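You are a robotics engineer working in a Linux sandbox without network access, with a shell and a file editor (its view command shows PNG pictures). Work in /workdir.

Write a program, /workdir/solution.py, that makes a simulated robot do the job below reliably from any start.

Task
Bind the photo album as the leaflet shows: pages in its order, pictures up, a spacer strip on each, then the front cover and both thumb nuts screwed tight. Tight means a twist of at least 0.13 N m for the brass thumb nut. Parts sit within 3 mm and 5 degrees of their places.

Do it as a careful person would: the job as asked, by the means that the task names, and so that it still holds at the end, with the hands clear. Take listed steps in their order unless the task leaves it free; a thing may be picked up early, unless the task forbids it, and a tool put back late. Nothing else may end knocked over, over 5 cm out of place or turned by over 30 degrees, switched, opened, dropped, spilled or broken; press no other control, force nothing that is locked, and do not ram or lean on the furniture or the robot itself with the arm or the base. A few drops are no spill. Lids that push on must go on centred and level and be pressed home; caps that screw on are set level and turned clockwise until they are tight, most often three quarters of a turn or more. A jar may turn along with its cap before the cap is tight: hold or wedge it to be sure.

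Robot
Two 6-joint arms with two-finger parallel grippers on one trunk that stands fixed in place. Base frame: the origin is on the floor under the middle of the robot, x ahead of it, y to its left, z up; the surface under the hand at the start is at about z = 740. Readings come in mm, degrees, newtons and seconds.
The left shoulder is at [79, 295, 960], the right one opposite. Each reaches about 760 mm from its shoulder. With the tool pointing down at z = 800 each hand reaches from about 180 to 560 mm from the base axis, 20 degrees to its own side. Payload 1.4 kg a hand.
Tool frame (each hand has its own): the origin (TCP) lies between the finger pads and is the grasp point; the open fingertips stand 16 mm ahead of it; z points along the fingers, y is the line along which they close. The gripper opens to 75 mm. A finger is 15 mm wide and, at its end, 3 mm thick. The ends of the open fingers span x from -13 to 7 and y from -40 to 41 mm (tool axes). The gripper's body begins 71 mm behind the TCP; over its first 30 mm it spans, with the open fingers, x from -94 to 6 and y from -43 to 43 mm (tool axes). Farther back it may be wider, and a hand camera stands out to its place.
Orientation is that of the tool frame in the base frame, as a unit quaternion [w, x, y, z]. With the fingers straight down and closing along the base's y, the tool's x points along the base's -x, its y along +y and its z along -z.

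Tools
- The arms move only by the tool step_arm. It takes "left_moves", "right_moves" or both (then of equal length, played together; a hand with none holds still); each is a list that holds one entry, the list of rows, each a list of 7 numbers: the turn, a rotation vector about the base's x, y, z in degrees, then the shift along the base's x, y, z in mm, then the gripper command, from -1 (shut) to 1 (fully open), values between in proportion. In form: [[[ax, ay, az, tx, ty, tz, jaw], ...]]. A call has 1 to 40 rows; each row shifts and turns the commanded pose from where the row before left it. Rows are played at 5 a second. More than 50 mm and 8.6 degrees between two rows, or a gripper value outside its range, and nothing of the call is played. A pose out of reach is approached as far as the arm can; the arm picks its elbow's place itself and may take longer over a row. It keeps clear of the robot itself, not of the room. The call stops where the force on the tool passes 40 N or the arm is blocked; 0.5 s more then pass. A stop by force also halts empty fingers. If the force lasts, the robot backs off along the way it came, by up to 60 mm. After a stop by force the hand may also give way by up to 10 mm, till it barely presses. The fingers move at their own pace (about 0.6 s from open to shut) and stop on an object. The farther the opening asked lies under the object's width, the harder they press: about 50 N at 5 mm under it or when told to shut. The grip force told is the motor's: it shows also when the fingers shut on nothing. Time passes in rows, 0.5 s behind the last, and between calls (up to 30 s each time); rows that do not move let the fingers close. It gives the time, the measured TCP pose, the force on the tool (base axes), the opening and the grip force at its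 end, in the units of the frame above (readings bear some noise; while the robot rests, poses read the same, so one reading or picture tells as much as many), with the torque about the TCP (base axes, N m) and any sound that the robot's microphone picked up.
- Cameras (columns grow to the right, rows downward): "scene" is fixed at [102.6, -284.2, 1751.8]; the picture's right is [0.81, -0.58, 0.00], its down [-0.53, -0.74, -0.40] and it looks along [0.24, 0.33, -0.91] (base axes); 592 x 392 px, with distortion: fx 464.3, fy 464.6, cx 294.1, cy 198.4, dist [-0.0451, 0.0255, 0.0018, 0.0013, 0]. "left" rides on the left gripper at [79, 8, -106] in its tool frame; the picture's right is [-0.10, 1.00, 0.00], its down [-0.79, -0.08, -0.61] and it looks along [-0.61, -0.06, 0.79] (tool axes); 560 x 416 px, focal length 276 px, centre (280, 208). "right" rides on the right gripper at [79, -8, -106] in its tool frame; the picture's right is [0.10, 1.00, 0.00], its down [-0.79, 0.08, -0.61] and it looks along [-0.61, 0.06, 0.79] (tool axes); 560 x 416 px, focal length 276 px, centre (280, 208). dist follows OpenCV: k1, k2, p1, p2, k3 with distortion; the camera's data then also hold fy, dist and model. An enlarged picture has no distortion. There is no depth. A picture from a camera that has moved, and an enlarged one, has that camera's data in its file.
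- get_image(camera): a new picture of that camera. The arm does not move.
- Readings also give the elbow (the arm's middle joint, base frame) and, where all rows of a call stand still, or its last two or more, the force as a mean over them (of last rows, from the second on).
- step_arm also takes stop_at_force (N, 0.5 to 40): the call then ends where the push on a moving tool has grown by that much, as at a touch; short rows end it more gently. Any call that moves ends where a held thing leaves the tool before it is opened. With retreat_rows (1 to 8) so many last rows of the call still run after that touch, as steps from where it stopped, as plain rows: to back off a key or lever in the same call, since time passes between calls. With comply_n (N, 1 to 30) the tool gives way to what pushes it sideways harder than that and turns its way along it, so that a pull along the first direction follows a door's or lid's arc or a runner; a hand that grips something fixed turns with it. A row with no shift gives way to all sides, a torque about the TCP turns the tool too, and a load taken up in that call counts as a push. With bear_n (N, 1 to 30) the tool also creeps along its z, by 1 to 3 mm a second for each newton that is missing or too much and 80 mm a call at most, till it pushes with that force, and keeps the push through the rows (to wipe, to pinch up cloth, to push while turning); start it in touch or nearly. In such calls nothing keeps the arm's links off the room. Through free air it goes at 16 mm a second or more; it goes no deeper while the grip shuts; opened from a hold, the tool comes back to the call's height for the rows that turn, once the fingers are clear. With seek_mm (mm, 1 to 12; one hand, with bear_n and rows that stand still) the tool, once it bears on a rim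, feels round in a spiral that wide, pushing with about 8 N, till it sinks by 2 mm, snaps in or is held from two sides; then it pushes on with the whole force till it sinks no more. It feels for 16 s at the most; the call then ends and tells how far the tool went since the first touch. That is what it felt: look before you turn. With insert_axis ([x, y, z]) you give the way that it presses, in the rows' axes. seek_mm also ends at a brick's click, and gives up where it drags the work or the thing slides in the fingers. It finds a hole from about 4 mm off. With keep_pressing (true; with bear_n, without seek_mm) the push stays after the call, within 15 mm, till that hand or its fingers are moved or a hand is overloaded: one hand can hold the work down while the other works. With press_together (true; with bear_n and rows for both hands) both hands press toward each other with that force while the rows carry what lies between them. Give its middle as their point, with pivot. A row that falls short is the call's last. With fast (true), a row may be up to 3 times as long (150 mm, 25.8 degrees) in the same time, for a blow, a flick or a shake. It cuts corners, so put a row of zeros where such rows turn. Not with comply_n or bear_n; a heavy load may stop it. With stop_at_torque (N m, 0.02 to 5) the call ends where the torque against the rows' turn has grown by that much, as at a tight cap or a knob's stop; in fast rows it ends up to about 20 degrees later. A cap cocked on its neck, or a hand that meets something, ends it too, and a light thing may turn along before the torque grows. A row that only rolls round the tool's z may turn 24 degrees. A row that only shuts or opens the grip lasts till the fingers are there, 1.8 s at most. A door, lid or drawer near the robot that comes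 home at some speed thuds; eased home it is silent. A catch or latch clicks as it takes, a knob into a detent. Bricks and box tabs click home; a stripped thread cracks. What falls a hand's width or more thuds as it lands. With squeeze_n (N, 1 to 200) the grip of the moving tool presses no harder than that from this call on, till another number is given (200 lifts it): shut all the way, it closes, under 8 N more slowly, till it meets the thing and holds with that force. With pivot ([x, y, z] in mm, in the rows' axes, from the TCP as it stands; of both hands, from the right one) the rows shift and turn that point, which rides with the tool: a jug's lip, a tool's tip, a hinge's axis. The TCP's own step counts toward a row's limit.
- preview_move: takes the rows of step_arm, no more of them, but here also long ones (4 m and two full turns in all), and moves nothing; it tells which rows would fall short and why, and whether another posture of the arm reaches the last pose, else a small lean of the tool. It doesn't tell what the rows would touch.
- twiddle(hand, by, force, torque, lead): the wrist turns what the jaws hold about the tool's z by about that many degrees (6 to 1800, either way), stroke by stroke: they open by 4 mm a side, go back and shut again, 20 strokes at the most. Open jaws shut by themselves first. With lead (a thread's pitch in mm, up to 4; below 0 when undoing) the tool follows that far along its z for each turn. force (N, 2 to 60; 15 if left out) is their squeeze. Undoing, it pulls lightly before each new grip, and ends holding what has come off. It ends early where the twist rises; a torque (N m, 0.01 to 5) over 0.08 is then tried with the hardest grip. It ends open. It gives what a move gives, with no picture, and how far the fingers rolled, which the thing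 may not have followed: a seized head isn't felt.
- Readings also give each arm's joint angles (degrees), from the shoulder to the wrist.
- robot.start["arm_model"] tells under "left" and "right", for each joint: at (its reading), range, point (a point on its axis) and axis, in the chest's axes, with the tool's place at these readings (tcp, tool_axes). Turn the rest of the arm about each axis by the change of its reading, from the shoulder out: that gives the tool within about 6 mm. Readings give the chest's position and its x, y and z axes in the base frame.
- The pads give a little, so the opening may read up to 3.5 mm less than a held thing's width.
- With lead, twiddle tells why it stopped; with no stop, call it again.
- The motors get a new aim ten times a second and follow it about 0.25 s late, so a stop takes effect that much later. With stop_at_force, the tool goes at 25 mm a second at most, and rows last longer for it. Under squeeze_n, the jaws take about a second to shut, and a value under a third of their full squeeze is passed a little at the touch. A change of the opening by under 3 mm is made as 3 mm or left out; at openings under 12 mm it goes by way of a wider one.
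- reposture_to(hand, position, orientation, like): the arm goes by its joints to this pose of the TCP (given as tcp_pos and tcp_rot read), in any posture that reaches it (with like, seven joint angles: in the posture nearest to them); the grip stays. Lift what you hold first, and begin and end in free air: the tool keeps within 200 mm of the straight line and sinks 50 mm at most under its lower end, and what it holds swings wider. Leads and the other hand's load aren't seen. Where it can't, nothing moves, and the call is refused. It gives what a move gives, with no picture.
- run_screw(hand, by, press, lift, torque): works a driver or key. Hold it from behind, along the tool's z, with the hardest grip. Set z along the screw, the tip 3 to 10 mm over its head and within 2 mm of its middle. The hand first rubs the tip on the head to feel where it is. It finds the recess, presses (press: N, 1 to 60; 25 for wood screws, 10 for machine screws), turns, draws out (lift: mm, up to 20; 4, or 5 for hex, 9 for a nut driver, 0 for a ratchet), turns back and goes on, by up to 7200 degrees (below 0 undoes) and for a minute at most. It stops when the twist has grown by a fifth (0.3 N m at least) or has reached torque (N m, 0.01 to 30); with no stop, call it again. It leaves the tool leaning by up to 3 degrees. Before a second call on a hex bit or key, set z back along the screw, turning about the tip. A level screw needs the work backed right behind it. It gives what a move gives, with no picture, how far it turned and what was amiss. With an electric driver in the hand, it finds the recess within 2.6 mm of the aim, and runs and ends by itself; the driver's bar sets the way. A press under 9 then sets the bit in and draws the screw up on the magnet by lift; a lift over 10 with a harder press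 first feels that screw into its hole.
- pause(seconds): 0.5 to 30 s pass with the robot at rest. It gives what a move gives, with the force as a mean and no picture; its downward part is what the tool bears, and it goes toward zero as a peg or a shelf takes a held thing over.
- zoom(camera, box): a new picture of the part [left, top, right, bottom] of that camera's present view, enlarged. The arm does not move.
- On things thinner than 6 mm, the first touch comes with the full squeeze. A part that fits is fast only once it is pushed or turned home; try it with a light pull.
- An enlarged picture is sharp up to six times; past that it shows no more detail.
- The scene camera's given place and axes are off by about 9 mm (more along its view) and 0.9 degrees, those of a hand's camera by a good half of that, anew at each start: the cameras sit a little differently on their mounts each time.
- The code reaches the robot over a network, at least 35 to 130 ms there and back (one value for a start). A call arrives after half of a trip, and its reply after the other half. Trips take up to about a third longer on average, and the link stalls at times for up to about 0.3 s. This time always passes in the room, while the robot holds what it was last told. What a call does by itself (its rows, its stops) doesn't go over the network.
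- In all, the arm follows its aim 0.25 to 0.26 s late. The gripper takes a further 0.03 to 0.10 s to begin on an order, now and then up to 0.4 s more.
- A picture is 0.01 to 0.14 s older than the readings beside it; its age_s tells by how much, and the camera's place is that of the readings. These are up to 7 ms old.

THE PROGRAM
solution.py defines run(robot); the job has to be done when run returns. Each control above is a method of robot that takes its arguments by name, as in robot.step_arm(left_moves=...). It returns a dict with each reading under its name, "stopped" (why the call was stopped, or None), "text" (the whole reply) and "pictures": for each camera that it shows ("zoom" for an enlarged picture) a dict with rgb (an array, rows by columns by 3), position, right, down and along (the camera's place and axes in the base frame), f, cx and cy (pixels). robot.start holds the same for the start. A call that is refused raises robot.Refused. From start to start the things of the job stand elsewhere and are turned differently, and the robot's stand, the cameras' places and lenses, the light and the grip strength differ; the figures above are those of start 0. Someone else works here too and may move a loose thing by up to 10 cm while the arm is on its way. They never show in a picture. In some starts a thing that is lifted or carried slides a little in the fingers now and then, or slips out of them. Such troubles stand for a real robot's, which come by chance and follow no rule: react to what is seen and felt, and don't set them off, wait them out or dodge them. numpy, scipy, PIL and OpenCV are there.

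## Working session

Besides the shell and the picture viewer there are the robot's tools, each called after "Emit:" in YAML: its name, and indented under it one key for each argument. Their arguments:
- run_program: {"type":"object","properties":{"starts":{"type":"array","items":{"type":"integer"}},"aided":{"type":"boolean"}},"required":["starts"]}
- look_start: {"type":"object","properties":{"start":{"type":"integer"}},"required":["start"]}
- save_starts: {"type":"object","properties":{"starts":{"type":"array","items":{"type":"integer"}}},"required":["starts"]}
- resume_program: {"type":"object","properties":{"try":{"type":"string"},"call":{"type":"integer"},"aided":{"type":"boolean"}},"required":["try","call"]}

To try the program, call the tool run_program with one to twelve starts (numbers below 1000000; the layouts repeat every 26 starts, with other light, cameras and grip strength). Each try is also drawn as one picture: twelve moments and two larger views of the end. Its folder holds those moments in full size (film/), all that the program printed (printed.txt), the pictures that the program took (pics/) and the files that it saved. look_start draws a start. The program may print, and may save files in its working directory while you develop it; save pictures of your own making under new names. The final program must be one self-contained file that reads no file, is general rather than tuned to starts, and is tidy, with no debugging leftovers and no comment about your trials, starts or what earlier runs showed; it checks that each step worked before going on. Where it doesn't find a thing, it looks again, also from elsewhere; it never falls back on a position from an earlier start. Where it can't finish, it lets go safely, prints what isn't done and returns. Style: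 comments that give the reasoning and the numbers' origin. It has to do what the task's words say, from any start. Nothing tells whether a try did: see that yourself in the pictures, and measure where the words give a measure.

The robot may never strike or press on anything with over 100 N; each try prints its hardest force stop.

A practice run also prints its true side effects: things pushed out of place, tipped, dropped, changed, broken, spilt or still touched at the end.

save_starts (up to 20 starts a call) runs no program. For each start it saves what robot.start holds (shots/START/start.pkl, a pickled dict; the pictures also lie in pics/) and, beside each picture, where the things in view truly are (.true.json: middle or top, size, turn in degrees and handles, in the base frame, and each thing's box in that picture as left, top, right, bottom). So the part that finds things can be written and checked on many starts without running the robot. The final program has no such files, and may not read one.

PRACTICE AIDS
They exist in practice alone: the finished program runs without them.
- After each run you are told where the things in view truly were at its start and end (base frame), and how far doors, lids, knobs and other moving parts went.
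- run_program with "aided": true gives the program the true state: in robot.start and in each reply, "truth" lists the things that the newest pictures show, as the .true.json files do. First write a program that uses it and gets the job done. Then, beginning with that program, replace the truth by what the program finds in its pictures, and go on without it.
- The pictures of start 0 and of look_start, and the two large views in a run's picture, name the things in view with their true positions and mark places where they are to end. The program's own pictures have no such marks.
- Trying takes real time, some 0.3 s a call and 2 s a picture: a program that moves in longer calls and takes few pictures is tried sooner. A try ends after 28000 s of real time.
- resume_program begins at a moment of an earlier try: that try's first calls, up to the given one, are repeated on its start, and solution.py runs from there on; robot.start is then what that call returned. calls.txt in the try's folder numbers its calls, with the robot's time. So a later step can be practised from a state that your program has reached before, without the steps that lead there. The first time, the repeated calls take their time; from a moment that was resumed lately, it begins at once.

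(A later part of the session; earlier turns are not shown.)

```bash
cd /workdir && wc -l src/*.py dev/* && cat src/a_geom.py src/b_kit.py
```

```text
     84 src/a_geom.py
    127 src/b_kit.py
    234 src/c_vision.py
    187 src/d_arm.py
    112 src/e_find.py
    342 src/f_rig.py
    143 src/g_survey.py
    165 src/h_take.py
    213 src/i_stack.py
    222 src/j_nuts.py
      3 dev/L
      4 dev/R
      3 dev/S
      0 dev/__pycache__
     28 dev/ba.py
     52 dev/ba2.py
     67 dev/base.py
     57 dev/dry.py
      9 dev/ed.py
      4 dev/full.py
     69 dev/harness.py
     26 dev/kin.py
     22 dev/lib.py
     30 dev/meas.py
     12 dev/nutx.py
     26 dev/ortho.py
     17 dev/plot.py
     16 dev/t.py
    150 dev/vis0.py
   2424 totalwc: dev/__pycache__: Is a directory
```

```bash
cd /workdir && cat src/i_stack.py src/j_nuts.py
```

```text
# ---------------------------------------------------------------- stacking
# The holes leave under a millimetre of play, so while one hand threads a part onto the
# posts, the other one holds its camera to them.

SPINE = np.vstack([corners((-66, 66), (30, 88), (780, 832)),        # the space round the posts
                   corners((-45, -33, 33, 45), (58, 70), [828])])
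SLIDE = np.array([3, 0.7, 3, 1, 3, 1])      # how a part may shift between the pads, in tool axes
STEADY = (0.3, 0.3, 0.3, 0.05, 0.05, 0.05)  # a camera that is meant to stand still
SHAKEN = (1, 1, 1, 0.3, 0.3, 0.3)           # and one placed by a wide picture alone
ASIDE = np.array([(0, 0, 0), (-0.4, 0, 0.3), (0.4, 0, 0.3), (0, 0, 0)])     # other sides to watch from


class Stacker(Picker):
    def __init__(self, robot):
        super().__init__(robot)
        self.stack = []

    def seat(self):
        """Where the next part belongs."""
        return self.album.T @ shift(z=sum(part.thickness for part in self.stack))

    def landmarks(self, play):
        """What a picture of the posts is fitted to, and how that may have shifted."""
        loose = [Freedom(top, (play, play, 0.2, 0.1, 0.1, play)) for top in self.stack[-1:]]
        return ([self.board, self.album] + self.stack[-1:],
                [Freedom([self.album] + self.stack, (play, play, 0, 0, 0, play / 2))] + loose)

    def watch(self, eye, direction, work=None):
        """Take a hand's camera to the posts, clear of the other arm's postures at work."""
        wide = self.look(eye, SPINE, direction, 200 if eye is self.left else 230, work)
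        bodies, freedoms = self.landmarks(0.5)
        shares = fit([self.shoot(eye, wide.view, SPINE), wide], bodies,
                     freedoms + [Freedom(wide.view, SHAKEN)], self.in_view())
        note("watch", shares, self.album.T[:3, 3], round(heading_of(self.album.T), 2), (wide.view.T[:3, 3] - SPINE.mean(0)).round())
        return wide.view

    def see_load(self, arm, view, doubt=1.0):
        """Find the part in a hand from the watching camera; returns whether it was seen well."""
        part, eye, play = arm.load, self.other(arm), STEADY
        for doubt in (doubt, 2 * doubt + 1, 6):
            part.T = arm.tool() @ arm.load_in_hand
            own = View(part.T @ inv(arm.load_in_lens))
            holes = apply(part.T, corners((-45, 45), (-12, 12), (0, 3)) * (0.5 if part.rods else 1))
            side = self.shoot(eye, view, np.vstack([SPINE, holes]), other_view=own)
            bodies, freedoms = self.landmarks(0.2)
            freedoms.append(Freedom(view, play))
            if arm is self.left:        # its own camera sees a strip or nut, but a sheet edge on
                close = self.shoot(arm, own, around(part, 30 if part.rods else 15))
                held = fit([close], [part], [Freedom(part, doubt * SLIDE / 2, arm.tool())], self.in_view())[0]
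                freedoms = [Freedom([part, own], np.sqrt(doubt) * np.array([2, 2, 2, 0.4, 0.4, 0.4])),
                            Freedom(part, (0.3, 0.3, 0.3, 0.5, 0.5, 0.5))] + freedoms
                shares = fit([side, close], [part] + bodies, freedoms, self.in_view())
                shares[0] = min(shares[0], held)
            else:
                freedoms = [Freedom(part, doubt * SLIDE / 2 + (1, 1, 1, 0, 0, 0), arm.tool())] + freedoms
                shares = fit([side], [part] + bodies, freedoms, self.in_view())
            note("     seen", shares, doubt, end="")
            if shares[:2].min() > 0.6:
                arm.load_in_hand, arm.load_in_lens = inv(arm.tool()) @ part.T, inv(own.T) @ part.T
                return True
            if shares[1] <= 0.6:        # the board does not fit: it or the camera has shifted
                view.T, play = self.fix(eye).view.T, SHAKEN
        part.T = arm.tool() @ arm.load_in_hand
        return False

    def offsets(self, part, place):
        """How far a part's holes are from a place on the album, in that place's axes."""
        holes = np.array([[*hole, 0] for hole in part.holes] or [[0, 0, 0]])
        return apply(inv(self.album.T @ place) @ part.T, holes) - holes

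    def thread(self, arm, place, direction, depth, push):
        """Get the held part onto the posts, watched from that direction or, failing that, another."""
        return self.insist(arm, [partial(self.steer, arm, place, direction + aside, depth, push) for aside in ASIDE])

    def steer(self, arm, place, direction, depth, push):
        """Steer the held part to its place on the tips of the posts, and `depth` down on them.

        It comes square to its own face, since that way the holes are widest, and is aimed
        `push` farther than it can go. Only then does a sloping part follow the posts.
        """
        part, eye = arm.load, self.other(arm)
        axes = (self.album.T @ place)[:3, :3]
        up, goal = axes[:, 2], -depth * axes[2]
        deep_enough = 3.5 if part.rods else 2.5
        offsets = partial(self.offsets, part, place)

        def above(height):  # the leaning left hand slides outward where it bears on a tip, so it aims short
            return self.album.T @ place @ shift(-0.25 * (arm is self.left), 0, height)

        def see(doubt=1.0):
            if not self.see_load(arm, view, doubt):
                raise Trouble(f"the {part.name} is not to be seen well in the hand")

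        work = [self.reach(arm, above(height) @ inv(arm.load_in_hand)) for height in (-4, -20 * (arm is self.left), 22)]
        view = self.watch(eye, direction, work)
        self.travel(arm, work[-1], way=-12 * up)
        see(2)
        note(" in hand", apply(arm.mount @ arm.load_in_lens, (0, 0, part.thickness / 2)), end="")
        held = inv(arm.tool(arm.aim)) @ part.T
        for attempt in range(16):
            self.do(Path(arm).run_up(self.reach(arm, above(5) @ inv(held), arm.aim), -12 * up))
            see()
            # Part of a small miss is chance, so only part of it is corrected.
            miss = gap(inv(above(5)) @ part.T, np.eye(4))
            held = held @ motion(miss * (1 if attempt == 0 or norm(miss[:3]) > 3 else 0.6))
            note(" miss", miss)
            if norm(offsets()[:, :2]).max() > 0.8 + 0.04 * attempt or norm(miss[3:5]) > 2:
                continue
            onto = -offsets().mean(0) * (0, 0, 1) - (0, 0, push)
            onward = goal - offsets().mean(0) * (0, 1, 0)
            self.do(Path(arm).along(axes @ onto, CREEP, arm.heading).along(axes @ onward, CREEP, arm.heading).rest(1))
            for nudge in range(4):
                see()
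                upright = offsets() @ axes.T
                note(" down", upright.ravel(), offsets()[:, 1], arm.force)
                if upright[:, 2].max() < -deep_enough and norm(upright[:, :2]).max() < 1.8:
                    return view
                if nudge == 3 or norm(upright[:, :2]).max() > (1.9 if part.rods else 3):
                    break
                # It rests on a tip: draw it toward the middle.
                toward = np.clip(goal - offsets().mean(0), -1, 1)
                self.do(Path(arm).along(axes @ toward, CREEP, arm.heading).rest(3))
            self.do(Path(arm).along((depth + push + 9) * up, 3))
        raise Trouble(f"the {part.name} does not go onto the posts")

    def lay_sheet(self, sheet, slope):
        arm = self.right
        # At the end of the sheet the wrist gives 7 mm for a newton, hence the long push.
        view = self.thread(arm, on_tips(slope), (0, np.tan(np.radians(slope + 3)), 1), 5, 5)
        self.let_go(arm, self.seat())
        # The lower finger eases the free end down, then draws out from under it.
        tool, path = arm.tool(), Path(arm)
        away = apply(self.seat(), (-20, -152, 12))
        for opening in range(12, 76, 9):
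            tips = apply(tool, corners([0], (-opening / 2, opening / 2), [16]))
            if opening == 12 or tips[:, 2].min() > away[2]:
                tip = tips[tips[:, 2].argmin()]
                path.grip(opening).rest(1)
        ends = np.array([pose(away - tip) @ about(tip, turn(x=-steeper)) @ tool for steeper in range(0, 41, 2)])
        q, spare = arm.solve(ends, arm.aim)
        room = np.where(spare > 0, self.room(arm, q, self.stack + [sheet, self.album, self.board], 75), -99)
        self.play(path.line(ends[np.minimum(room, 10).argmax()], 6).rest(2).along((0, -5, 35)))
        self.bed(sheet, self.left, view)

    def lay_spacer(self, spacer):
        arm, tips = self.left, on_tips(0)
        view = self.thread(arm, tips, (0, -0.9, 1), 4, 1)
        # Off centre, the strip catches on the small step where the thread ends.
        self.do(Path(arm).along((0, 0, -THREAD - 3) - self.offsets(spacer, tips).mean(0), CREEP, arm.heading).rest(1))
        for _ in range(6):
            if not self.see_load(arm, view):
                break
            offsets = self.offsets(spacer, tips)
            note(" sink", offsets.ravel())
            if offsets[:, 2].max() < -THREAD - 1:
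                # The fingertips end 5 mm under the strip and must stay above the photo.
                drop = spacer.T[2, 3] - self.seat()[2, 3] - 10
                self.do(Path(arm).along((0, 0, -max(drop, 0)), 3, arm.heading))
                break
            self.do(Path(arm).along((*-2.5 * unit(offsets.mean(0)[:2]), -0.7), CREEP).rest(2))
        self.let_go(arm, self.seat())
        self.play(Path(arm).grip(32).rest(2).along((0, 0, 45)).grip(75))
        self.bed(spacer, self.right, view)

    def height_over_seat(self, part, eye, view):
        """How far the higher hole of a part on the posts is above its place; None if not on them."""
        picture, seat = self.shoot(eye, view, SPINE), self.seat()
        on_step = POST_HEIGHT - THREAD - (seat - self.album.T)[2, 3]
        best = 0.5, None
        for hang, loose in ((0, False), (on_step, False), (6, True), (15, True), (28, True)):
            if loose and best[0] > 0.75:
                break
            part.T = seat @ shift(z=hang) @ turn(x=0.4 * hang * (part.colour != "brown"))
            spread = (0.6, 0.6, 4, 2, 3, 0.6) if loose else (0.6, 0.6, 0.7, 0.4, 0.4, 0.6)
            share = fit([picture], [part], [Freedom(part, spread)], self.in_view())[0]
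            note(part.name, "seated", round(hang), gap(part.T, seat), round(share, 2))
            if share > best[0] + 0.05 * loose:
                best = share, part.T
        part.T = seat if best[1] is None else best[1]
        return None if best[1] is None else self.offsets(part, inv(self.album.T) @ seat)[:, 2].max()

    def bed(self, part, eye, view):
        """See that a part has slid down the posts, and push it home where it hangs on them."""
        for aside in (*ASIDE, *ASIDE):
            height = self.height_over_seat(part, eye, view)
            if height is not None and height < 2.3:
                self.stack.append(part)
                return
            note("! hangs", height)
            if height is not None:
                self.insist(self.left, [partial(self.press_home, part)] * 2)
            eye = self.left
            view = self.watch(eye, (0, 0.9, 1) + aside)
        raise Trouble(f"the {part.name} does not lie in its place on the posts")

    def press_home(self, part):
        """Push a part down the posts with the shut fingers: aimed 3 mm too deep, they press by 2 N.

        In case it rests on the thread's step, they first draw it toward the middle, then every way.
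        """
        arm, seat = self.left, self.seat() @ shift(x=-6, z=part.thickness - 4.5)
        top = shift(z=part.T[2, 3] - self.seat()[2, 3]) @ seat
        places = [seat, shift(z=50) @ seat]
        grip = strip_grip(self.choose(arm, {lean: places @ strip_grip(lean, 17) for lean in LEANS}, self.scene), 17)
        over = self.album.T @ shift(x=-6, z=POST_HEIGHT + 12) @ grip
        _, error = self.hover(arm, over)
        path = Path(arm).grip(0).rest(4).line(error @ top @ grip, 3)
        x, y = -unit(self.offsets(part, np.eye(4)).mean(0)[:2])
        for dx, dy in ((x, y), (0, 0), (-y, x), (y, -x), (0, 0), (-x, -y), (0, 0)):
            path.line(error @ top @ shift(9 * dx, 5 * dy) @ grip, 2)      # the soft wrist takes up most of it
        self.do(path.line(error @ seat @ grip, 3).rest(2).line(error @ over).grip(75))


# ---------------------------------------------------------------- the thumb nuts
# The hand cannot stand upright over the farther post, so it swings round a nut on a cone,
# stroke by stroke.

PITCH = 1.0         # mm a turn: the posts are M6
LEAD_IN = 4.4       # mm that a nut drops over its post before the thread takes it
TWIST = 0.2         # N m to be felt: the 0.13 asked for and a margin for the readings' error


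class Screwing:
    """The left hand's strokes round one post."""

    def __init__(self, rig, x):
        self.rig, self.arm = rig, rig.left
        self.tip = rig.album.T @ shift(x, 0, POST_HEIGHT)
        self.home = (inv(self.tip) @ rig.seat())[2, 3]      # the nut's height when it is down
        self.height = -LEAD_IN
        self.free = []          # twists read while the nut ran free: the joints' friction feigns them
        # Weigh long strokes against a small lean. Clockwise, the heading falls.
        headings, spans = np.arange(80, -141, -5), {}
        for lean in LEANS:
            q, spare = self.arm.solve(np.array([self.tip @ shift(z=z) @ nut_grip(lean, heading)
                                                for z in (self.home, 8) for heading in headings]))
            roomy = rig.room(self.arm, q, [*rig.stack, *rig.nuts_on.values(), rig.album], 40, []) > 10
            for run in blobs(((spare > 4) & roomy).reshape(2, -1).all(0)[None], 8)[:1]:
                spans[lean] = headings[run[:, 0]]
        if not spans:
            raise Trouble("there is no room to turn a thumb nut")
        self.lean = max(spans, key=lambda lean: min(np.ptp(spans[lean]), 150) - 2.2 * lean)
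        span = spans[self.lean]
        extra = max(0, len(span) - 37) // 2         # half a turn is enough
        self.first, self.last = span[extra], span[-1 - extra]
        self.middle = (self.first + self.last) / 2

    @property
    def heading(self):
        return heading_of(inv(self.tip) @ self.arm.tool(self.arm.aim) @ inv(nut_grip(self.lean)))

    def tool(self, heading, above=0.0):
        return self.tip @ shift(z=self.height + above) @ nut_grip(self.lean, heading)

    def swing(self, path, heading, above):
        for between in np.linspace(self.heading, heading, int(abs(heading - self.heading) / 7) + 2)[1:]:
            path.to(self.arm.solve(self.tool(between, above), path.aim)[0], 50)
        return path

    def regrip(self, squeeze):
        path = self.swing(Path(self.arm).grip(34).rest(2), self.first, 1.5)
        self.rig.do(path.along((0, 0, -1)).rest(1).grip(0).rest(4), squeeze_n=squeeze)
        if abs(self.arm.opening - 2 * NUT_RADIUS) > 4:
            raise Lost("the thumb nut is not on its post")

    def twist(self, heading):
        """Turn the nut on to this heading, bearing down a little, and return the twist felt.

        None if the move was cut short, as it is when the pads slip far round a nut that stands.
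        """
        self.height = max(self.home, self.height - PITCH * (self.heading - heading) / 360)
        if self.rig.play(self.swing(Path(self.arm), heading, -1.5)):
            return None
        lever = (self.arm.tool()[:3, 3] - self.tip[:3, 3]) / 1000
        return (self.arm.torque + np.cross(lever, self.arm.force))[2]

    def stroke(self, squeeze, headings):
        """Take a new hold and turn through the headings, yielding the twist at each."""
        self.regrip(squeeze)
        return itertools.takewhile(lambda felt: felt is not None, map(self.twist, headings))

    def run_down(self):
        """Turn till the nut meets the cover."""
        stops = np.linspace(self.first, self.last, 4)[1:]
        turns = (self.height - self.home) / PITCH + 1
        for _ in range(int(turns * 360 / (self.first - self.last)) + 1):
            felt = np.array(list(self.stroke(28, stops)))       # so the pads slip at about 0.19 N m
            note("stroke", round(self.height, 1), felt, self.arm.force, self.arm.opening)
            if len(felt) < len(stops):
                return
            if self.height > self.home + 1 or not self.free:
                self.free.append(felt)
            if len(self.free) > 3 and (felt - np.median(self.free, 0))[1:].mean() > 0.09:
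                return

    def tighten(self):
        """Go on in small steps with the full squeeze; returns the twist that it ends with."""
        felt, friction = [0, 0, 0], max(0, np.median(self.free or 0.07))
        for _ in range(3):
            for twist in self.stroke(200, np.arange(self.first - 6, self.last, -6)):
                felt.append(twist - friction)
                if min(felt[-3:]) > TWIST:
                    note("tight", np.array(felt[3:]), round(friction, 2))
                    return np.median(felt[-3:])
        note("not tight", np.array(felt[3:]), round(friction, 2))
        return np.median(felt[-10:])

    def arrive(self):
        self.rig.park(self.rig.right)
        self.rig.hover(self.arm, self.tool(self.middle, 30))
        self.rig.do(Path(self.arm).grip(40).line(self.tool(self.middle, 2), 6))

    def leave(self):
        path = self.swing(Path(self.arm).grip(36).rest(2), self.middle, 3)
        self.rig.play(path.along((0, 0, 35)).grip(75))

    def work(self):
        """Come to the nut, turn it down and tight, and leave. Returns the last twist."""
        self.arrive()
        try:
            if self.height > self.home + 1:
                self.run_down()
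            return self.tighten()
        finally:
            self.leave()


class Binder(Stacker):
    def __init__(self, robot):
        super().__init__(robot)
        self.nuts_on, self.screwings = {}, {}       # by the x of their posts
        self.to_do = ["finding the parts and reading the leaflet", "all of the binding"]

    def set_nut(self, nut, x):
        arm = self.left
        self.thread(arm, nut_on_tip(x), (0.3, -1, 0.7), LEAD_IN, 1)
        self.let_go(arm, self.album.T @ shift(x, 0, POST_HEIGHT - LEAD_IN))
        self.nuts_on[x] = nut
        self.play(Path(arm).grip(36).rest(2).along((0, 0, 30)))
        self.screwings[x] = Screwing(self, x)
        self.screw_tight(x)

    def gap_under(self, nut, x):
        """How far a nut on its post is above the cover, seen from the side; None if it is not there."""
        view = self.watch(self.left, (0, 1, 0.7))
        close = self.shoot(self.left, view, around(nut, 15))
        nut.T = self.seat() @ shift(x, 0, 2)
        share = fit([close], [nut], [Freedom(nut, (0.4, 0.4, 4, 0.5, 0.5, 0))], self.in_view())[0]
        note("nut gap", (inv(self.seat()) @ nut.T)[:3, 3], share)
        return (inv(self.seat()) @ nut.T)[2, 3] if share > 0.5 else None

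    def screw_tight(self, x):
        hand = self.screwings[x]
        for _ in range(6):
            hand.tip = self.album.T @ shift(x, 0, POST_HEIGHT)
            twist = self.insist(self.left, [hand.work] * 3)
            space = self.gap_under(self.nuts_on[x], x)
            if space is None:
                raise Lost("the thumb nut is not on its post")
            hand.height = hand.home + max(space, 0)
            if space < 1.5 and twist > 0.15:
                print(f"A thumb nut is down on the cover and takes a twist of {twist:.2f} N m.")
                return
        raise Trouble("a thumb nut does not come tight")

    def fit_loose(self, stock, make, take, put):
        """Take a strip or nut and put it on; one that has been moved or has slipped is found anew."""
        levels = [RAIL_Z, MAT_Z, self.seat()[2, 3] + 2]
        part = stock.pop(0) if stock else self.search_for(make, TRAY.mean(0), levels)
        for _ in range(6):
            try:
                self.insist(self.left, [partial(take, part)] * 3)
                return put(part)
            except Lost as why:
                print(f"Looking again, as {why}.")
                self.left.load = None
                self.scene = [body for body in self.scene if body is not part]
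                part = self.search_for(make, part.T[:3, 3], levels)
        raise Trouble(f"the {part.name} gets lost again and again")

    def fit_sheet(self, sheet):
        grip, slope = self.plan_sheet(sheet)
        note("slope", slope)
        self.insist(self.right, [partial(self.take_sheet, sheet, grip)] * 3)
        self.lay_sheet(sheet, slope)

    def fit_spacer(self):
        self.fit_loose(self.spacers, make_spacer, self.take_spacer, self.lay_spacer)

    def fit_nut(self, x):
        self.fit_loose(self.nuts, make_nut, partial(self.take_nut, x=x), partial(self.set_nut, x=x))

    def plan(self):
        """The steps of the leaflet, as pairs of a name and a deed."""
        self.take_stock()
        steps = []
        for colour in self.read_leaflet():
            steps += [(f"the {colour} page", partial(self.fit_sheet, self.sheets[colour])),
                      ("its spacer strip", self.fit_spacer)]
        return steps + [("the front cover", partial(self.fit_sheet, self.sheets["navy"])),
                        ("the farther thumb nut", partial(self.fit_nut, POST_X)),
                        ("the nearer thumb nut", partial(self.fit_nut, -POST_X)),
                        ("trying the first nut again", partial(self.screw_tight, POST_X))]

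    def bind(self):
        self.to_do, deeds = map(list, zip(*self.plan()))
        for deed in deeds:
            deed()
            self.to_do.pop(0)

    def stand_clear(self, arm):
        """Put back what a hand still holds, and take it out of the way."""
        if arm.load is not None and arm.opening > 0.4 * arm.load.width:
            self.travel(arm, self.reach(arm, shift(z=45) @ arm.taken_at), way=DESCENT)
            self.play(Path(arm).line(arm.taken_at, 4), stop_at_force=10)
            self.let_go(arm, arm.load.T)
            self.do(Path(arm).grip(min(75, arm.opening + 25)).rest(2).along((0, 0, 50)))
        arm.load = None
        self.park(arm)


def run(robot):
    binder = Binder(robot)
    try:
        binder.bind()
        print("The album is bound.")
    except (Trouble, robot.Refused) as why:
        print(f"Stopped, as {why}. Not done: {', '.join(binder.to_do)}.")
    for arm in binder.arms:
        try:
            binder.stand_clear(arm)
        except (Trouble, robot.Refused) as why:
            print(f"The {arm.side} hand is not clear, as {why}.")
```

```bash
cd /workdir && cat src/a_geom.py src/b_kit.py src/c_vision.py
```

```text
import itertools
from functools import partial

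import cv2
import numpy as np
from numpy.linalg import inv
from scipy.optimize import differential_evolution, least_squares, linear_sum_assignment, linprog
from scipy.spatial.distance import cdist
from scipy.spatial.transform import Rotation


# ---------------------------------------------------------------- rigid motions
# Poses are 4 x 4 matrices in mm; angles are in degrees throughout.

def pose(p=(0, 0, 0), R=None):
    T = np.eye(4)
    T[:3, 3] = p
    if R is not None:
        T[:3, :3] = R[:3, :3]
    return T


def shift(x=0.0, y=0.0, z=0.0):
    return pose((x, y, z))


def turn(x=0.0, y=0.0, z=0.0):
    """The turn by this rotation vector."""
    return pose(R=cv2.Rodrigues(np.radians(np.array([x, y, z], float)))[0])


def from_axes(p, axes):
    """A pose from three told axes, which are rounded and so not quite square."""
    return pose(p, Rotation.from_matrix(np.array(axes, float).T).as_matrix())


def motion(d):
    """The pose with shift d[:3] and rotation vector d[3:]."""
    return pose(d[:3], turn(*d[3:]))


def about(point, R):
    """The turn R about a point."""
    return pose(point - R[:3, :3] @ point, R)


def apply(T, X):
    return np.asarray(X, float) @ T[:3, :3].T + T[:3, 3]


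def gap(A, B):
    """Shift and turn that lead from pose B to pose A (also for stacks of poses)."""
    R = A[..., :3, :3] @ np.swapaxes(B[..., :3, :3], -1, -2)
    return np.concatenate([A[..., :3, 3] - B[..., :3, 3],
                           Rotation.from_matrix(R).as_rotvec(degrees=True)], -1)


def norm(v):
    return np.linalg.norm(v, axis=-1)


def unit(v):
    v = np.asarray(v, float)
    return v / np.maximum(norm(v), 1e-9)[..., None]


def tilt_of(T):
    return np.degrees(np.arccos(np.clip(T[2, 2], -1, 1)))


def heading_of(T):
    return np.degrees(np.arctan2(T[1, 0], T[0, 0]))


def level_motion(A, B):
    """The shift and turn on the level that bring pose B nearest to pose A."""
    return shift(*A[:2, 3]) @ turn(z=heading_of(A @ inv(B))) @ shift(*-B[:2, 3])


def corners(x, y, z):
    return np.array(list(itertools.product(x, y, z)), float)


DOWN = turn(y=180)      # the tool with its fingers straight down


# ---------------------------------------------------------------- the kit
# Sizes of the kit in mm, measured in enlarged pictures. Everything is reckoned in the
# board's frame: origin on the floor under the middle of the jig, y from the racks toward
# the posts, z up. Where the board and the loose parts are is found anew in the pictures.

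TABLE_Z, MAT_Z, RAIL_Z, JIG_Z = 740.0, 747.0, 759.0, 782.0
POST_X, POST_RADIUS, POST_HEIGHT, HOLE_RADIUS = 33.2, 2.9, 37.0, 3.76
NUT_RADIUS, NUT_HEIGHT = 10.85, 11.0
THREAD = 9.7        # the length of the posts' thread; they are a little thicker below it
SLOTS = list(itertools.product((45, -105), (-195, -265, -335)))     # x, y of the racks
RAILS = ((20, 105, 275), (-115, 190, 275))                          # x, from y, to y

COLOURS = dict(wood=(215, 175, 120), mat=(135, 135, 135), blue=(75, 98, 145),
               brown=(115, 78, 53), white=(220, 216, 200), brass=(200, 160, 50),
               navy=(40, 55, 90), pink=(200, 125, 140), yellow=(190, 165, 42),
               green=(90, 150, 68), orange=(195, 103, 37), purple=(115, 78, 152))
GLARE = (255, 250, 200)             # brass that mirrors the lamp
PAGE_COLOURS = ("green", "orange", "pink", "purple", "yellow")

# Logarithms of R, G, B -> brightness and two hue values, which shade leaves nearly alone.
MIX = np.array([[0.3, 2, 1], [0.5, -2, 1], [0.2, 0, -2]], np.float32)


def tone(rgb):
    return np.log(np.asarray(rgb, np.float32) + 12) @ MIX


class Body:
    """A rigid thing of boxes and upright cylinders; holes go through its first box."""

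    def __init__(self, name, T, colour="wood", thickness=0.0, width=None):
        self.name, self.T, self.colour, self.thickness = name, T, colour, thickness
        self.width = width or thickness         # between the fingers
        self.boxes, self.rods, self.holes, self.rings = [], [], [], []

    def box(self, x, y, z, colour=None):
        span = np.sort(np.array([x, y, z], float), axis=1).T
        self.boxes.append((span, tone(COLOURS[colour or self.colour])))
        return self

    def punch(self):
        self.holes = [np.array([-POST_X, 0]), np.array([POST_X, 0])]
        self.rings = [(x, z, HOLE_RADIUS) for x in (-POST_X, POST_X) for z in (0, self.thickness)]
        return self

    def distance(self, X):
        """How far points are from the boxes round its pieces (< 0: inside)."""
        spans = np.array(self.spans())
        beyond = abs(apply(inv(self.T), X)[..., None, :] - spans.mean(1)) - np.ptp(spans, axis=1) / 2
        return (norm(np.maximum(beyond, 0)) + np.minimum(beyond.max(-1), 0)).min(-1)

    def spans(self):
        """Boxes round all its pieces."""
        return [span for span, _ in self.boxes] + [
            np.array([[x - r, -r, 0], [x + r, r, top]]) for x, top, r in self.rods]


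def make_board():
    board = Body("board", np.eye(4)).box((-190, 130), (-385, 295), (TABLE_Z, 746))
    board.box((-185, 125), (-380, 290), (746, MAT_Z), "mat")
    board.box((-61, 61), (-83, 83), (MAT_Z, JIG_Z))
    for i, j in itertools.product((-1, 1), repeat=2):       # the jig's corner brackets
        board.box((53.5 * i, 60.4 * i), (59.4 * j, 75.5 * j), (JIG_Z, 785))
        board.box((37.4 * i, 60.4 * i), (75.5 * j, 82.4 * j), (JIG_Z, 785))
    for (x, y0, y1), i in itertools.product(RAILS, (-1, 1)):
        board.box((x + 31 * i, x + 39 * i), (y0, y1), (MAT_Z, RAIL_Z))
    for x, y in SLOTS:
        board.box((x - 45, x + 45), (y - 14, y + 14), (MAT_Z, 751))
        for j in (-1, 1):
            board.box((x - 20, x + 20), (y + 1.5 * j, y + 9.5 * j), (751, 769))
    return board


# Sheets and strips have their origin on the underside, midway between the holes.

def make_sheet(colour, T):
    if colour == "navy":
        return Body("front cover", T, colour, 3).box((-53, 53), (-139, 11), (0, 3)).punch()
    page = Body(colour + " page", T, colour, 1.7).box((-53, 53), (-139, 11), (0, 1.7))
    return page.box((-45, 45), (-127, -18), (1.7, 4.6), "white").punch()


def make_spacer(T):
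    return Body("spacer strip", T, "brown", 3, 20).box((-53, 53), (-10, 10), (0, 3)).punch()


def make_nut(T):
    nut = Body("thumb nut", T, "brass", NUT_HEIGHT, 2 * NUT_RADIUS)
    nut.rods = [(0, NUT_HEIGHT, NUT_RADIUS)]
    nut.rings = [(0, 0, NUT_RADIUS), (0, NUT_HEIGHT, NUT_RADIUS), (0, NUT_HEIGHT, 3.2)]
    return nut


def make_album():
    """The back cover in the jig; its origin is on its top, midway between the posts."""
    album = Body("back cover", shift(0, 64, JIG_Z + 3), "blue").box((-53, 53), (-139, 11), (-3, 0))
    album.rods = [(x, POST_HEIGHT - 1, POST_RADIUS) for x in (-POST_X, POST_X)]
    album.rings = [(x, POST_HEIGHT, 2.1) for x in (-POST_X, POST_X)]    # the chamfered tips
    return album


def leaflet_pose(x, y, z, heading):
    """The leaflet leans back by 30 degrees on its stand; its origin is its lower edge's middle."""
    return shift(x, y, z) @ turn(z=heading) @ turn(y=30)


def make_leaflet(T):
    return Body("leaflet", T, "white").box((0, 3), (-210, 210), (0, 297))       # an A3 sheet


def make_trunk():
    """In the robot's frame: its plinth, 2 cm larger for the readings' error, its mast, and side limits."""
    trunk = Body("trunk", np.eye(4)).box((-300, 180), (-475, 475), (0, 864)).box((-300, 100), (-150, 150), (0, 1600))
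    return trunk.box((-300, 900), (620, 900), (0, 1600)).box((-300, 900), (-900, -700), (0, 1600))


def hand_shape(opening):
    """Convex pieces of the hand in the tool's frame: the two fingers, the rail, the wrist."""
    pieces = [corners((-94, 6), (-43, 43), (-65, -82)), corners((-73, -15), (-29, 29), (-82, -195)),
              corners((-84, 2), (-opening / 2 - 5, opening / 2 + 5), (-58, -65))]
    sections = ((16, -6, 3), (-2, -21, 7), (-30, -41, 13), (-50, -70, 29), (-66, -86, 30))
    for side, (near, far) in itertools.product((-1, 1), zip(sections, sections[1:])):
        pieces.append(np.vstack([corners((back, 5), side * (opening / 2 + np.array([0, thick])), [z])
                                 for z, back, thick in (near, far)]))
    return pieces


# ---------------------------------------------------------------- fitting things to pictures
# The outlines of the modelled things are drawn into a picture, the nearest true edges are
# looked up across them, and cameras or things are moved till both agree.

class View:
    """The place of a camera, shared by all pictures taken from there."""

    def __init__(self, T):
        self.T = T


class Picture:
    def __init__(self, data, view):
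        self.rgb, self.view, self.f = data["rgb"], view, data["f"]
        self.centre = np.array([data["cx"], data["cy"]]) - 0.5
        self.size = np.array(self.rgb.shape[1::-1])
        self.hidden = np.zeros(self.rgb.shape[:2], np.uint8)
        self.slopes = {}

    def project(self, X):
        x = apply(inv(self.view.T), X)
        return self.f * x[..., :2] / np.maximum(x[..., 2:], 1e-3) + self.centre

    def rays(self, u):
        x = (np.asarray(u, float) - self.centre) / self.f
        return unit(np.concatenate([x, np.ones_like(x[..., :1])], -1) @ self.view.T[:3, :3].T)

    def on_level(self, u, z):
        """Where the rays through these pixels meet the height z."""
        d, eye = self.rays(u), self.view.T[:3, 3]
        return eye + d * (z - eye[2]) / d[..., 2:]

    def hide(self, pieces, margin):
        """Blank out convex pieces of the robot, grown by the margin in mm."""
        for X in pieces:
            depth = apply(inv(self.view.T), X)[:, 2]
            if depth.min() > 5:
                hull = cv2.convexHull(np.clip(self.project(X), -2e4, 2e4).astype(np.int32))
                cv2.fillConvexPoly(self.hidden, hull, 1)
                width = min(400, int(2 * margin * self.f / depth.mean()) + 3)
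                cv2.polylines(self.hidden, [hull], True, 1, width)

    def shows(self, u):
        inside = ((u > 3) & (u < self.size - 4)).all(-1)
        at = np.where(inside[..., None], u, 0).astype(int)
        return inside & (self.hidden[at[..., 1], at[..., 0]] == 0)

    def edge_strength(self, u, normal, change, blur):
        """How much the pixels u (points x tries) look like edges with this change of tone."""
        if blur not in self.slopes:
            rgb = self.rgb.astype(np.float32)
            soft = cv2.GaussianBlur(rgb, (0, 0), blur)
            # Scaled so that a step reads as its relative height, whatever the blur.
            scale = 0.31 * np.hypot(blur, 1) / (cv2.GaussianBlur(rgb, (0, 0), 3 * blur + 3) + 12)
            self.slopes[blur] = [(cv2.Sobel(soft, -1, a, 1 - a) * scale).astype(np.float32) @ MIX
                                 for a in (1, 0)]
        gx, gy = (cv2.remap(g, u.astype(np.float32), None, cv2.INTER_LINEAR) for g in self.slopes[blur])
        g = gx * normal[:, None, :1] + gy * normal[:, None, 1:]
        # Which side is brighter depends on the light; which way the hue changes does not.
        bright, hue = abs(g[..., 0]), (g[..., 1:] * unit(change[:, None, 1:])).sum(-1)
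        return np.where(changes_hue(change)[:, None], np.maximum(0, 0.6 * hue + 0.8 * bright), bright)


def changes_hue(change):
    return norm(change[:, 1:]) > 0.3


def cast(bodies, eye, rays):
    """Distance and tone of what each ray meets first."""
    nearest = np.full(len(rays), 1e5)
    tones = np.tile(tone(COLOURS["wood"]), (len(rays), 1))
    for body in bodies:
        o, d = apply(inv(body.T), eye), rays @ body.T[:3, :3] + 1e-12
        for k, (span, colour) in enumerate(body.boxes):
            a, b = ((span - o)[:, :, None] / d.T)
            enter, leave = np.minimum(a, b).max(0), np.maximum(a, b).min(0)
            hit = (enter < leave) & (enter > 0) & (enter < nearest)
            for hole in body.holes if k == 0 and hit.any() else ():
                hit &= np.maximum(*(norm(o[:2] + t[:, None] * d[:, :2] - hole)
                                    for t in (enter, leave))) > HOLE_RADIUS
            nearest[hit], tones[hit] = enter[hit], colour
        for x, top, r in body.rods:
            across, flat = o[:2] - (x, 0), (d[:, :2] ** 2).sum(1)
            middle = -(d[:, :2] @ across) / flat
            half = np.sqrt(np.maximum(middle ** 2 - (across @ across - r * r) / flat, 0))
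            a, b = -o[2] / d[:, 2], (top - o[2]) / d[:, 2]
            enter = np.maximum(middle - half, np.minimum(a, b))
            hit = (enter < np.minimum(middle + half, np.maximum(a, b))) & (enter > 0) & (enter < nearest)
            nearest[hit], tones[hit] = enter[hit], tone(COLOURS["brass"])
    return nearest, tones


def outline(body, eye, f):
    """Points and tangents, about 7 pixels apart, on the edges that face the eye."""
    o, points, tangents = apply(inv(body.T), eye), [], []

    def line(p, q, pixels=7):
        n = int(norm(q - p) * f / norm(o - np.clip(o, p, q)) / pixels) + 1
        points.append(p + (q - p) * ((np.arange(n) + 0.5) / n)[:, None])
        tangents.append(np.broadcast_to((q - p) / norm(q - p), (n, 3)))

    for span, _ in body.boxes:
        facing = np.array([o < span[0], o > span[1]])
        for k, i, j in itertools.product(range(3), (0, 1), (0, 1)):
            a, b = (k + 1) % 3, (k + 2) % 3
            if (facing[i, a] or facing[j, b]) and span[1, k] - span[0, k] > 5:
                ends = span.copy()
                ends[:, a], ends[:, b] = span[i, a], span[j, b]
                line(*ends)
    for x, top, r in body.rods:
        v = unit(o[:2] - (x, 0))
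        for side in (-r, r):
            foot = np.array([x - side * v[1], side * v[0], 0])
            line(foot, foot + (0, 0, top), 4)
    for x, z, r in body.rings:
        a = np.linspace(0, 2 * np.pi, int(1.5 * r * f / norm(o - (x, 0, z))) + 6, endpoint=False)
        points.append(np.c_[x + r * np.cos(a), r * np.sin(a), np.full_like(a, z)])
        tangents.append(np.c_[-np.sin(a), np.cos(a), 0 * a])
    return apply(body.T, np.vstack(points)), np.vstack(tangents) @ body.T[:3, :3].T


class Edges:
    """The points of some bodies' outlines that a picture should show."""

    def __init__(self, picture, bodies, scene):
        eye = picture.view.T[:3, 3]
        lines = [outline(body, eye, picture.f) for body in bodies]
        owner = np.repeat(np.arange(len(bodies)), [len(X) for X, _ in lines])
        X, tangent = (np.vstack(part) for part in zip(*lines))
        shown = picture.shows(picture.project(X))
        X, tangent, owner = X[shown], tangent[shown], owner[shown]
        u = picture.project(X)
        normal = unit(picture.project(X + 0.1 * tangent) - u)[:, ::-1] * (-1, 1)
        depth, tones = cast(bodies + [body for body in scene if body not in bodies], eye,
                            picture.rays(np.vstack([u, u + 0.7 * normal, u - 0.7 * normal])))
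        _, ahead, behind = np.split(tones, 3)
        seen = depth[:len(u)] > norm(X - eye) - 0.4
        self.picture, self.X, self.u, self.owner = picture, X[seen], u[seen], owner[seen]
        self.normal, self.change = normal[seen].astype(np.float32), (ahead - behind)[seen]
        self.telling = changes_hue(self.change)

    def flow(self, freedom, bodies):
        """Pixels that each point moves by for one spread of each of the freedom's six ways."""
        moved = np.array([body in freedom.things for body in bodies], float)[self.owner]
        sign = moved - (self.picture.view in freedom.things)
        step = 1e-3 * sign[:, None, None] * freedom.speeds(self.X)
        return (self.picture.project(self.X[:, None] + step) - self.u[:, None]) / 1e-3

    def candidates(self, reach):
        """Offsets along the normals at which the picture has edges, and their weights."""
        s = np.arange(-reach - 1.0, reach + 2)
        g = self.picture.edge_strength(self.u[:, None] + s[:, None] * self.normal[:, None],
                                       self.normal, self.change, 1.2)
        a, b, c = g[:, :-2], g[:, 1:-1], g[:, 2:]
        weight = np.where((b >= a) & (b > c) & (b > 0.1), np.minimum(b / 0.6, 1), 0)
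        return (s[1:-1] + 0.5 * (a - c) / np.minimum(a - 2 * b + c, -1e-6),
                weight * np.where(self.telling, 1, 0.4)[:, None])


class Freedom:
    """Things that may be off together: by about `spread` along and about a frame's axes."""

    def __init__(self, things, spread, frame=None):
        self.things = things if isinstance(things, list) else [things]
        self.spread = np.array(spread, float)
        self.frame = self.things[0].T if frame is None else frame
        self.used = np.zeros(6)

    def speeds(self, X):
        axes = self.frame[:3, :3].T
        swing = np.radians(np.cross(axes, (X - self.frame[:3, 3])[:, None]))
        return np.concatenate([np.broadcast_to(axes, swing.shape), swing], 1) * self.spread[:, None]

    def move(self, x):
        step = self.frame @ motion(self.spread * x) @ inv(self.frame)
        self.used, self.frame = self.used + x, step @ self.frame
        for thing in self.things:
            thing.T = step @ thing.T


def search(edges, freedom, bodies):
    """Try thousands of places within the freedom, from a blurred picture to the sharp one."""
    rng = np.random.default_rng(0)
    some = rng.permutation(np.flatnonzero(edges.telling))[:250]
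    flow = edges.flow(freedom, bodies)[some]
    power, ways = np.linalg.eigh(np.einsum("nia,nja->ij", flow, flow) / len(some))
    pixels = np.sqrt(np.maximum(power, 1e-9))
    tries = np.vstack([np.zeros(6), rng.normal(size=(3000, 6))])
    for blur in (5, 3, 3, 2, 1.2):
        if blur <= max(norm(pixels), 2):
            u = edges.u[some, None] + tries @ flow
            strength = edges.picture.edge_strength(u, edges.normal[some], edges.change[some], blur)
            score = np.minimum(strength, 0.6).mean(0) - 0.002 * (tries ** 2).sum(1)
            best = tries[np.argsort(-score)[:25]]
            scatter = (rng.normal(size=(1250, 6)) * np.minimum(0.6, 0.7 * blur / pixels)) @ ways.T
            tries = np.vstack([best, np.repeat(best, 50, 0) + scatter])
    freedom.move(tries[0])


def fit(pictures, bodies, freedoms, scene, coarse=True):
    """Move what is free till the bodies' outlines lie on the pictures' edges.

    With `coarse`, the first freedom is searched in the first picture beforehand. Returns
    for each body the share of its visible outline that found an edge (0 if it is unseen).
    """
    if coarse:
        edges = Edges(pictures[0], [b for b in bodies if b in freedoms[0].things] or bodies, scene)
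        if edges.telling.sum() > 10:
            search(edges, freedoms[0], [b for b in bodies if b in freedoms[0].things] or bodies)
    for widths in ((4, 3, 2, 1.5), (1.5, 1, 0.8, 0.8)):
        sets = [e for e in (Edges(picture, bodies, scene) for picture in pictures) if len(e.u)]
        if not sets:
            return np.zeros(len(bodies))
        A = np.vstack([np.hstack([np.einsum("nia,na->ni", e.flow(freedom, bodies), e.normal)
                                  for freedom in freedoms]) for e in sets])
        offsets, weights = (np.vstack(part) for part in
                            zip(*(e.candidates(int(2 * widths[0] + 1)) for e in sets)))
        used = np.concatenate([freedom.used for freedom in freedoms])
        x, rows = np.zeros(len(used)), np.arange(len(A))
        for width in np.repeat(widths, 3):
            pull = weights / (1 + ((offsets - (A @ x)[:, None]) / width) ** 2) ** 2
            choice = pull.argmax(1)
            # Neighbouring points err alike, so each counts as if it were good to 1.5 pixels.
            weight, offset = pull[rows, choice] / 1.5 ** 2, offsets[rows, choice]
            x = np.linalg.solve((A.T * weight) @ A + np.eye(len(x)), (A.T * weight) @ offset - used)
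        for freedom, part in zip(freedoms, x.reshape(-1, 6)):
            freedom.move(part)
    for picture in pictures:
        picture.slopes.clear()      # they take much memory
    owner, telling = (np.concatenate([getattr(e, key) for e in sets]) for key in ("owner", "telling"))
    found = telling & (weight > 0) & (abs(offset - A @ x) < 1.3)
    return np.bincount(owner, found, len(bodies)) / (np.bincount(owner, telling, len(bodies)) + 4)
```

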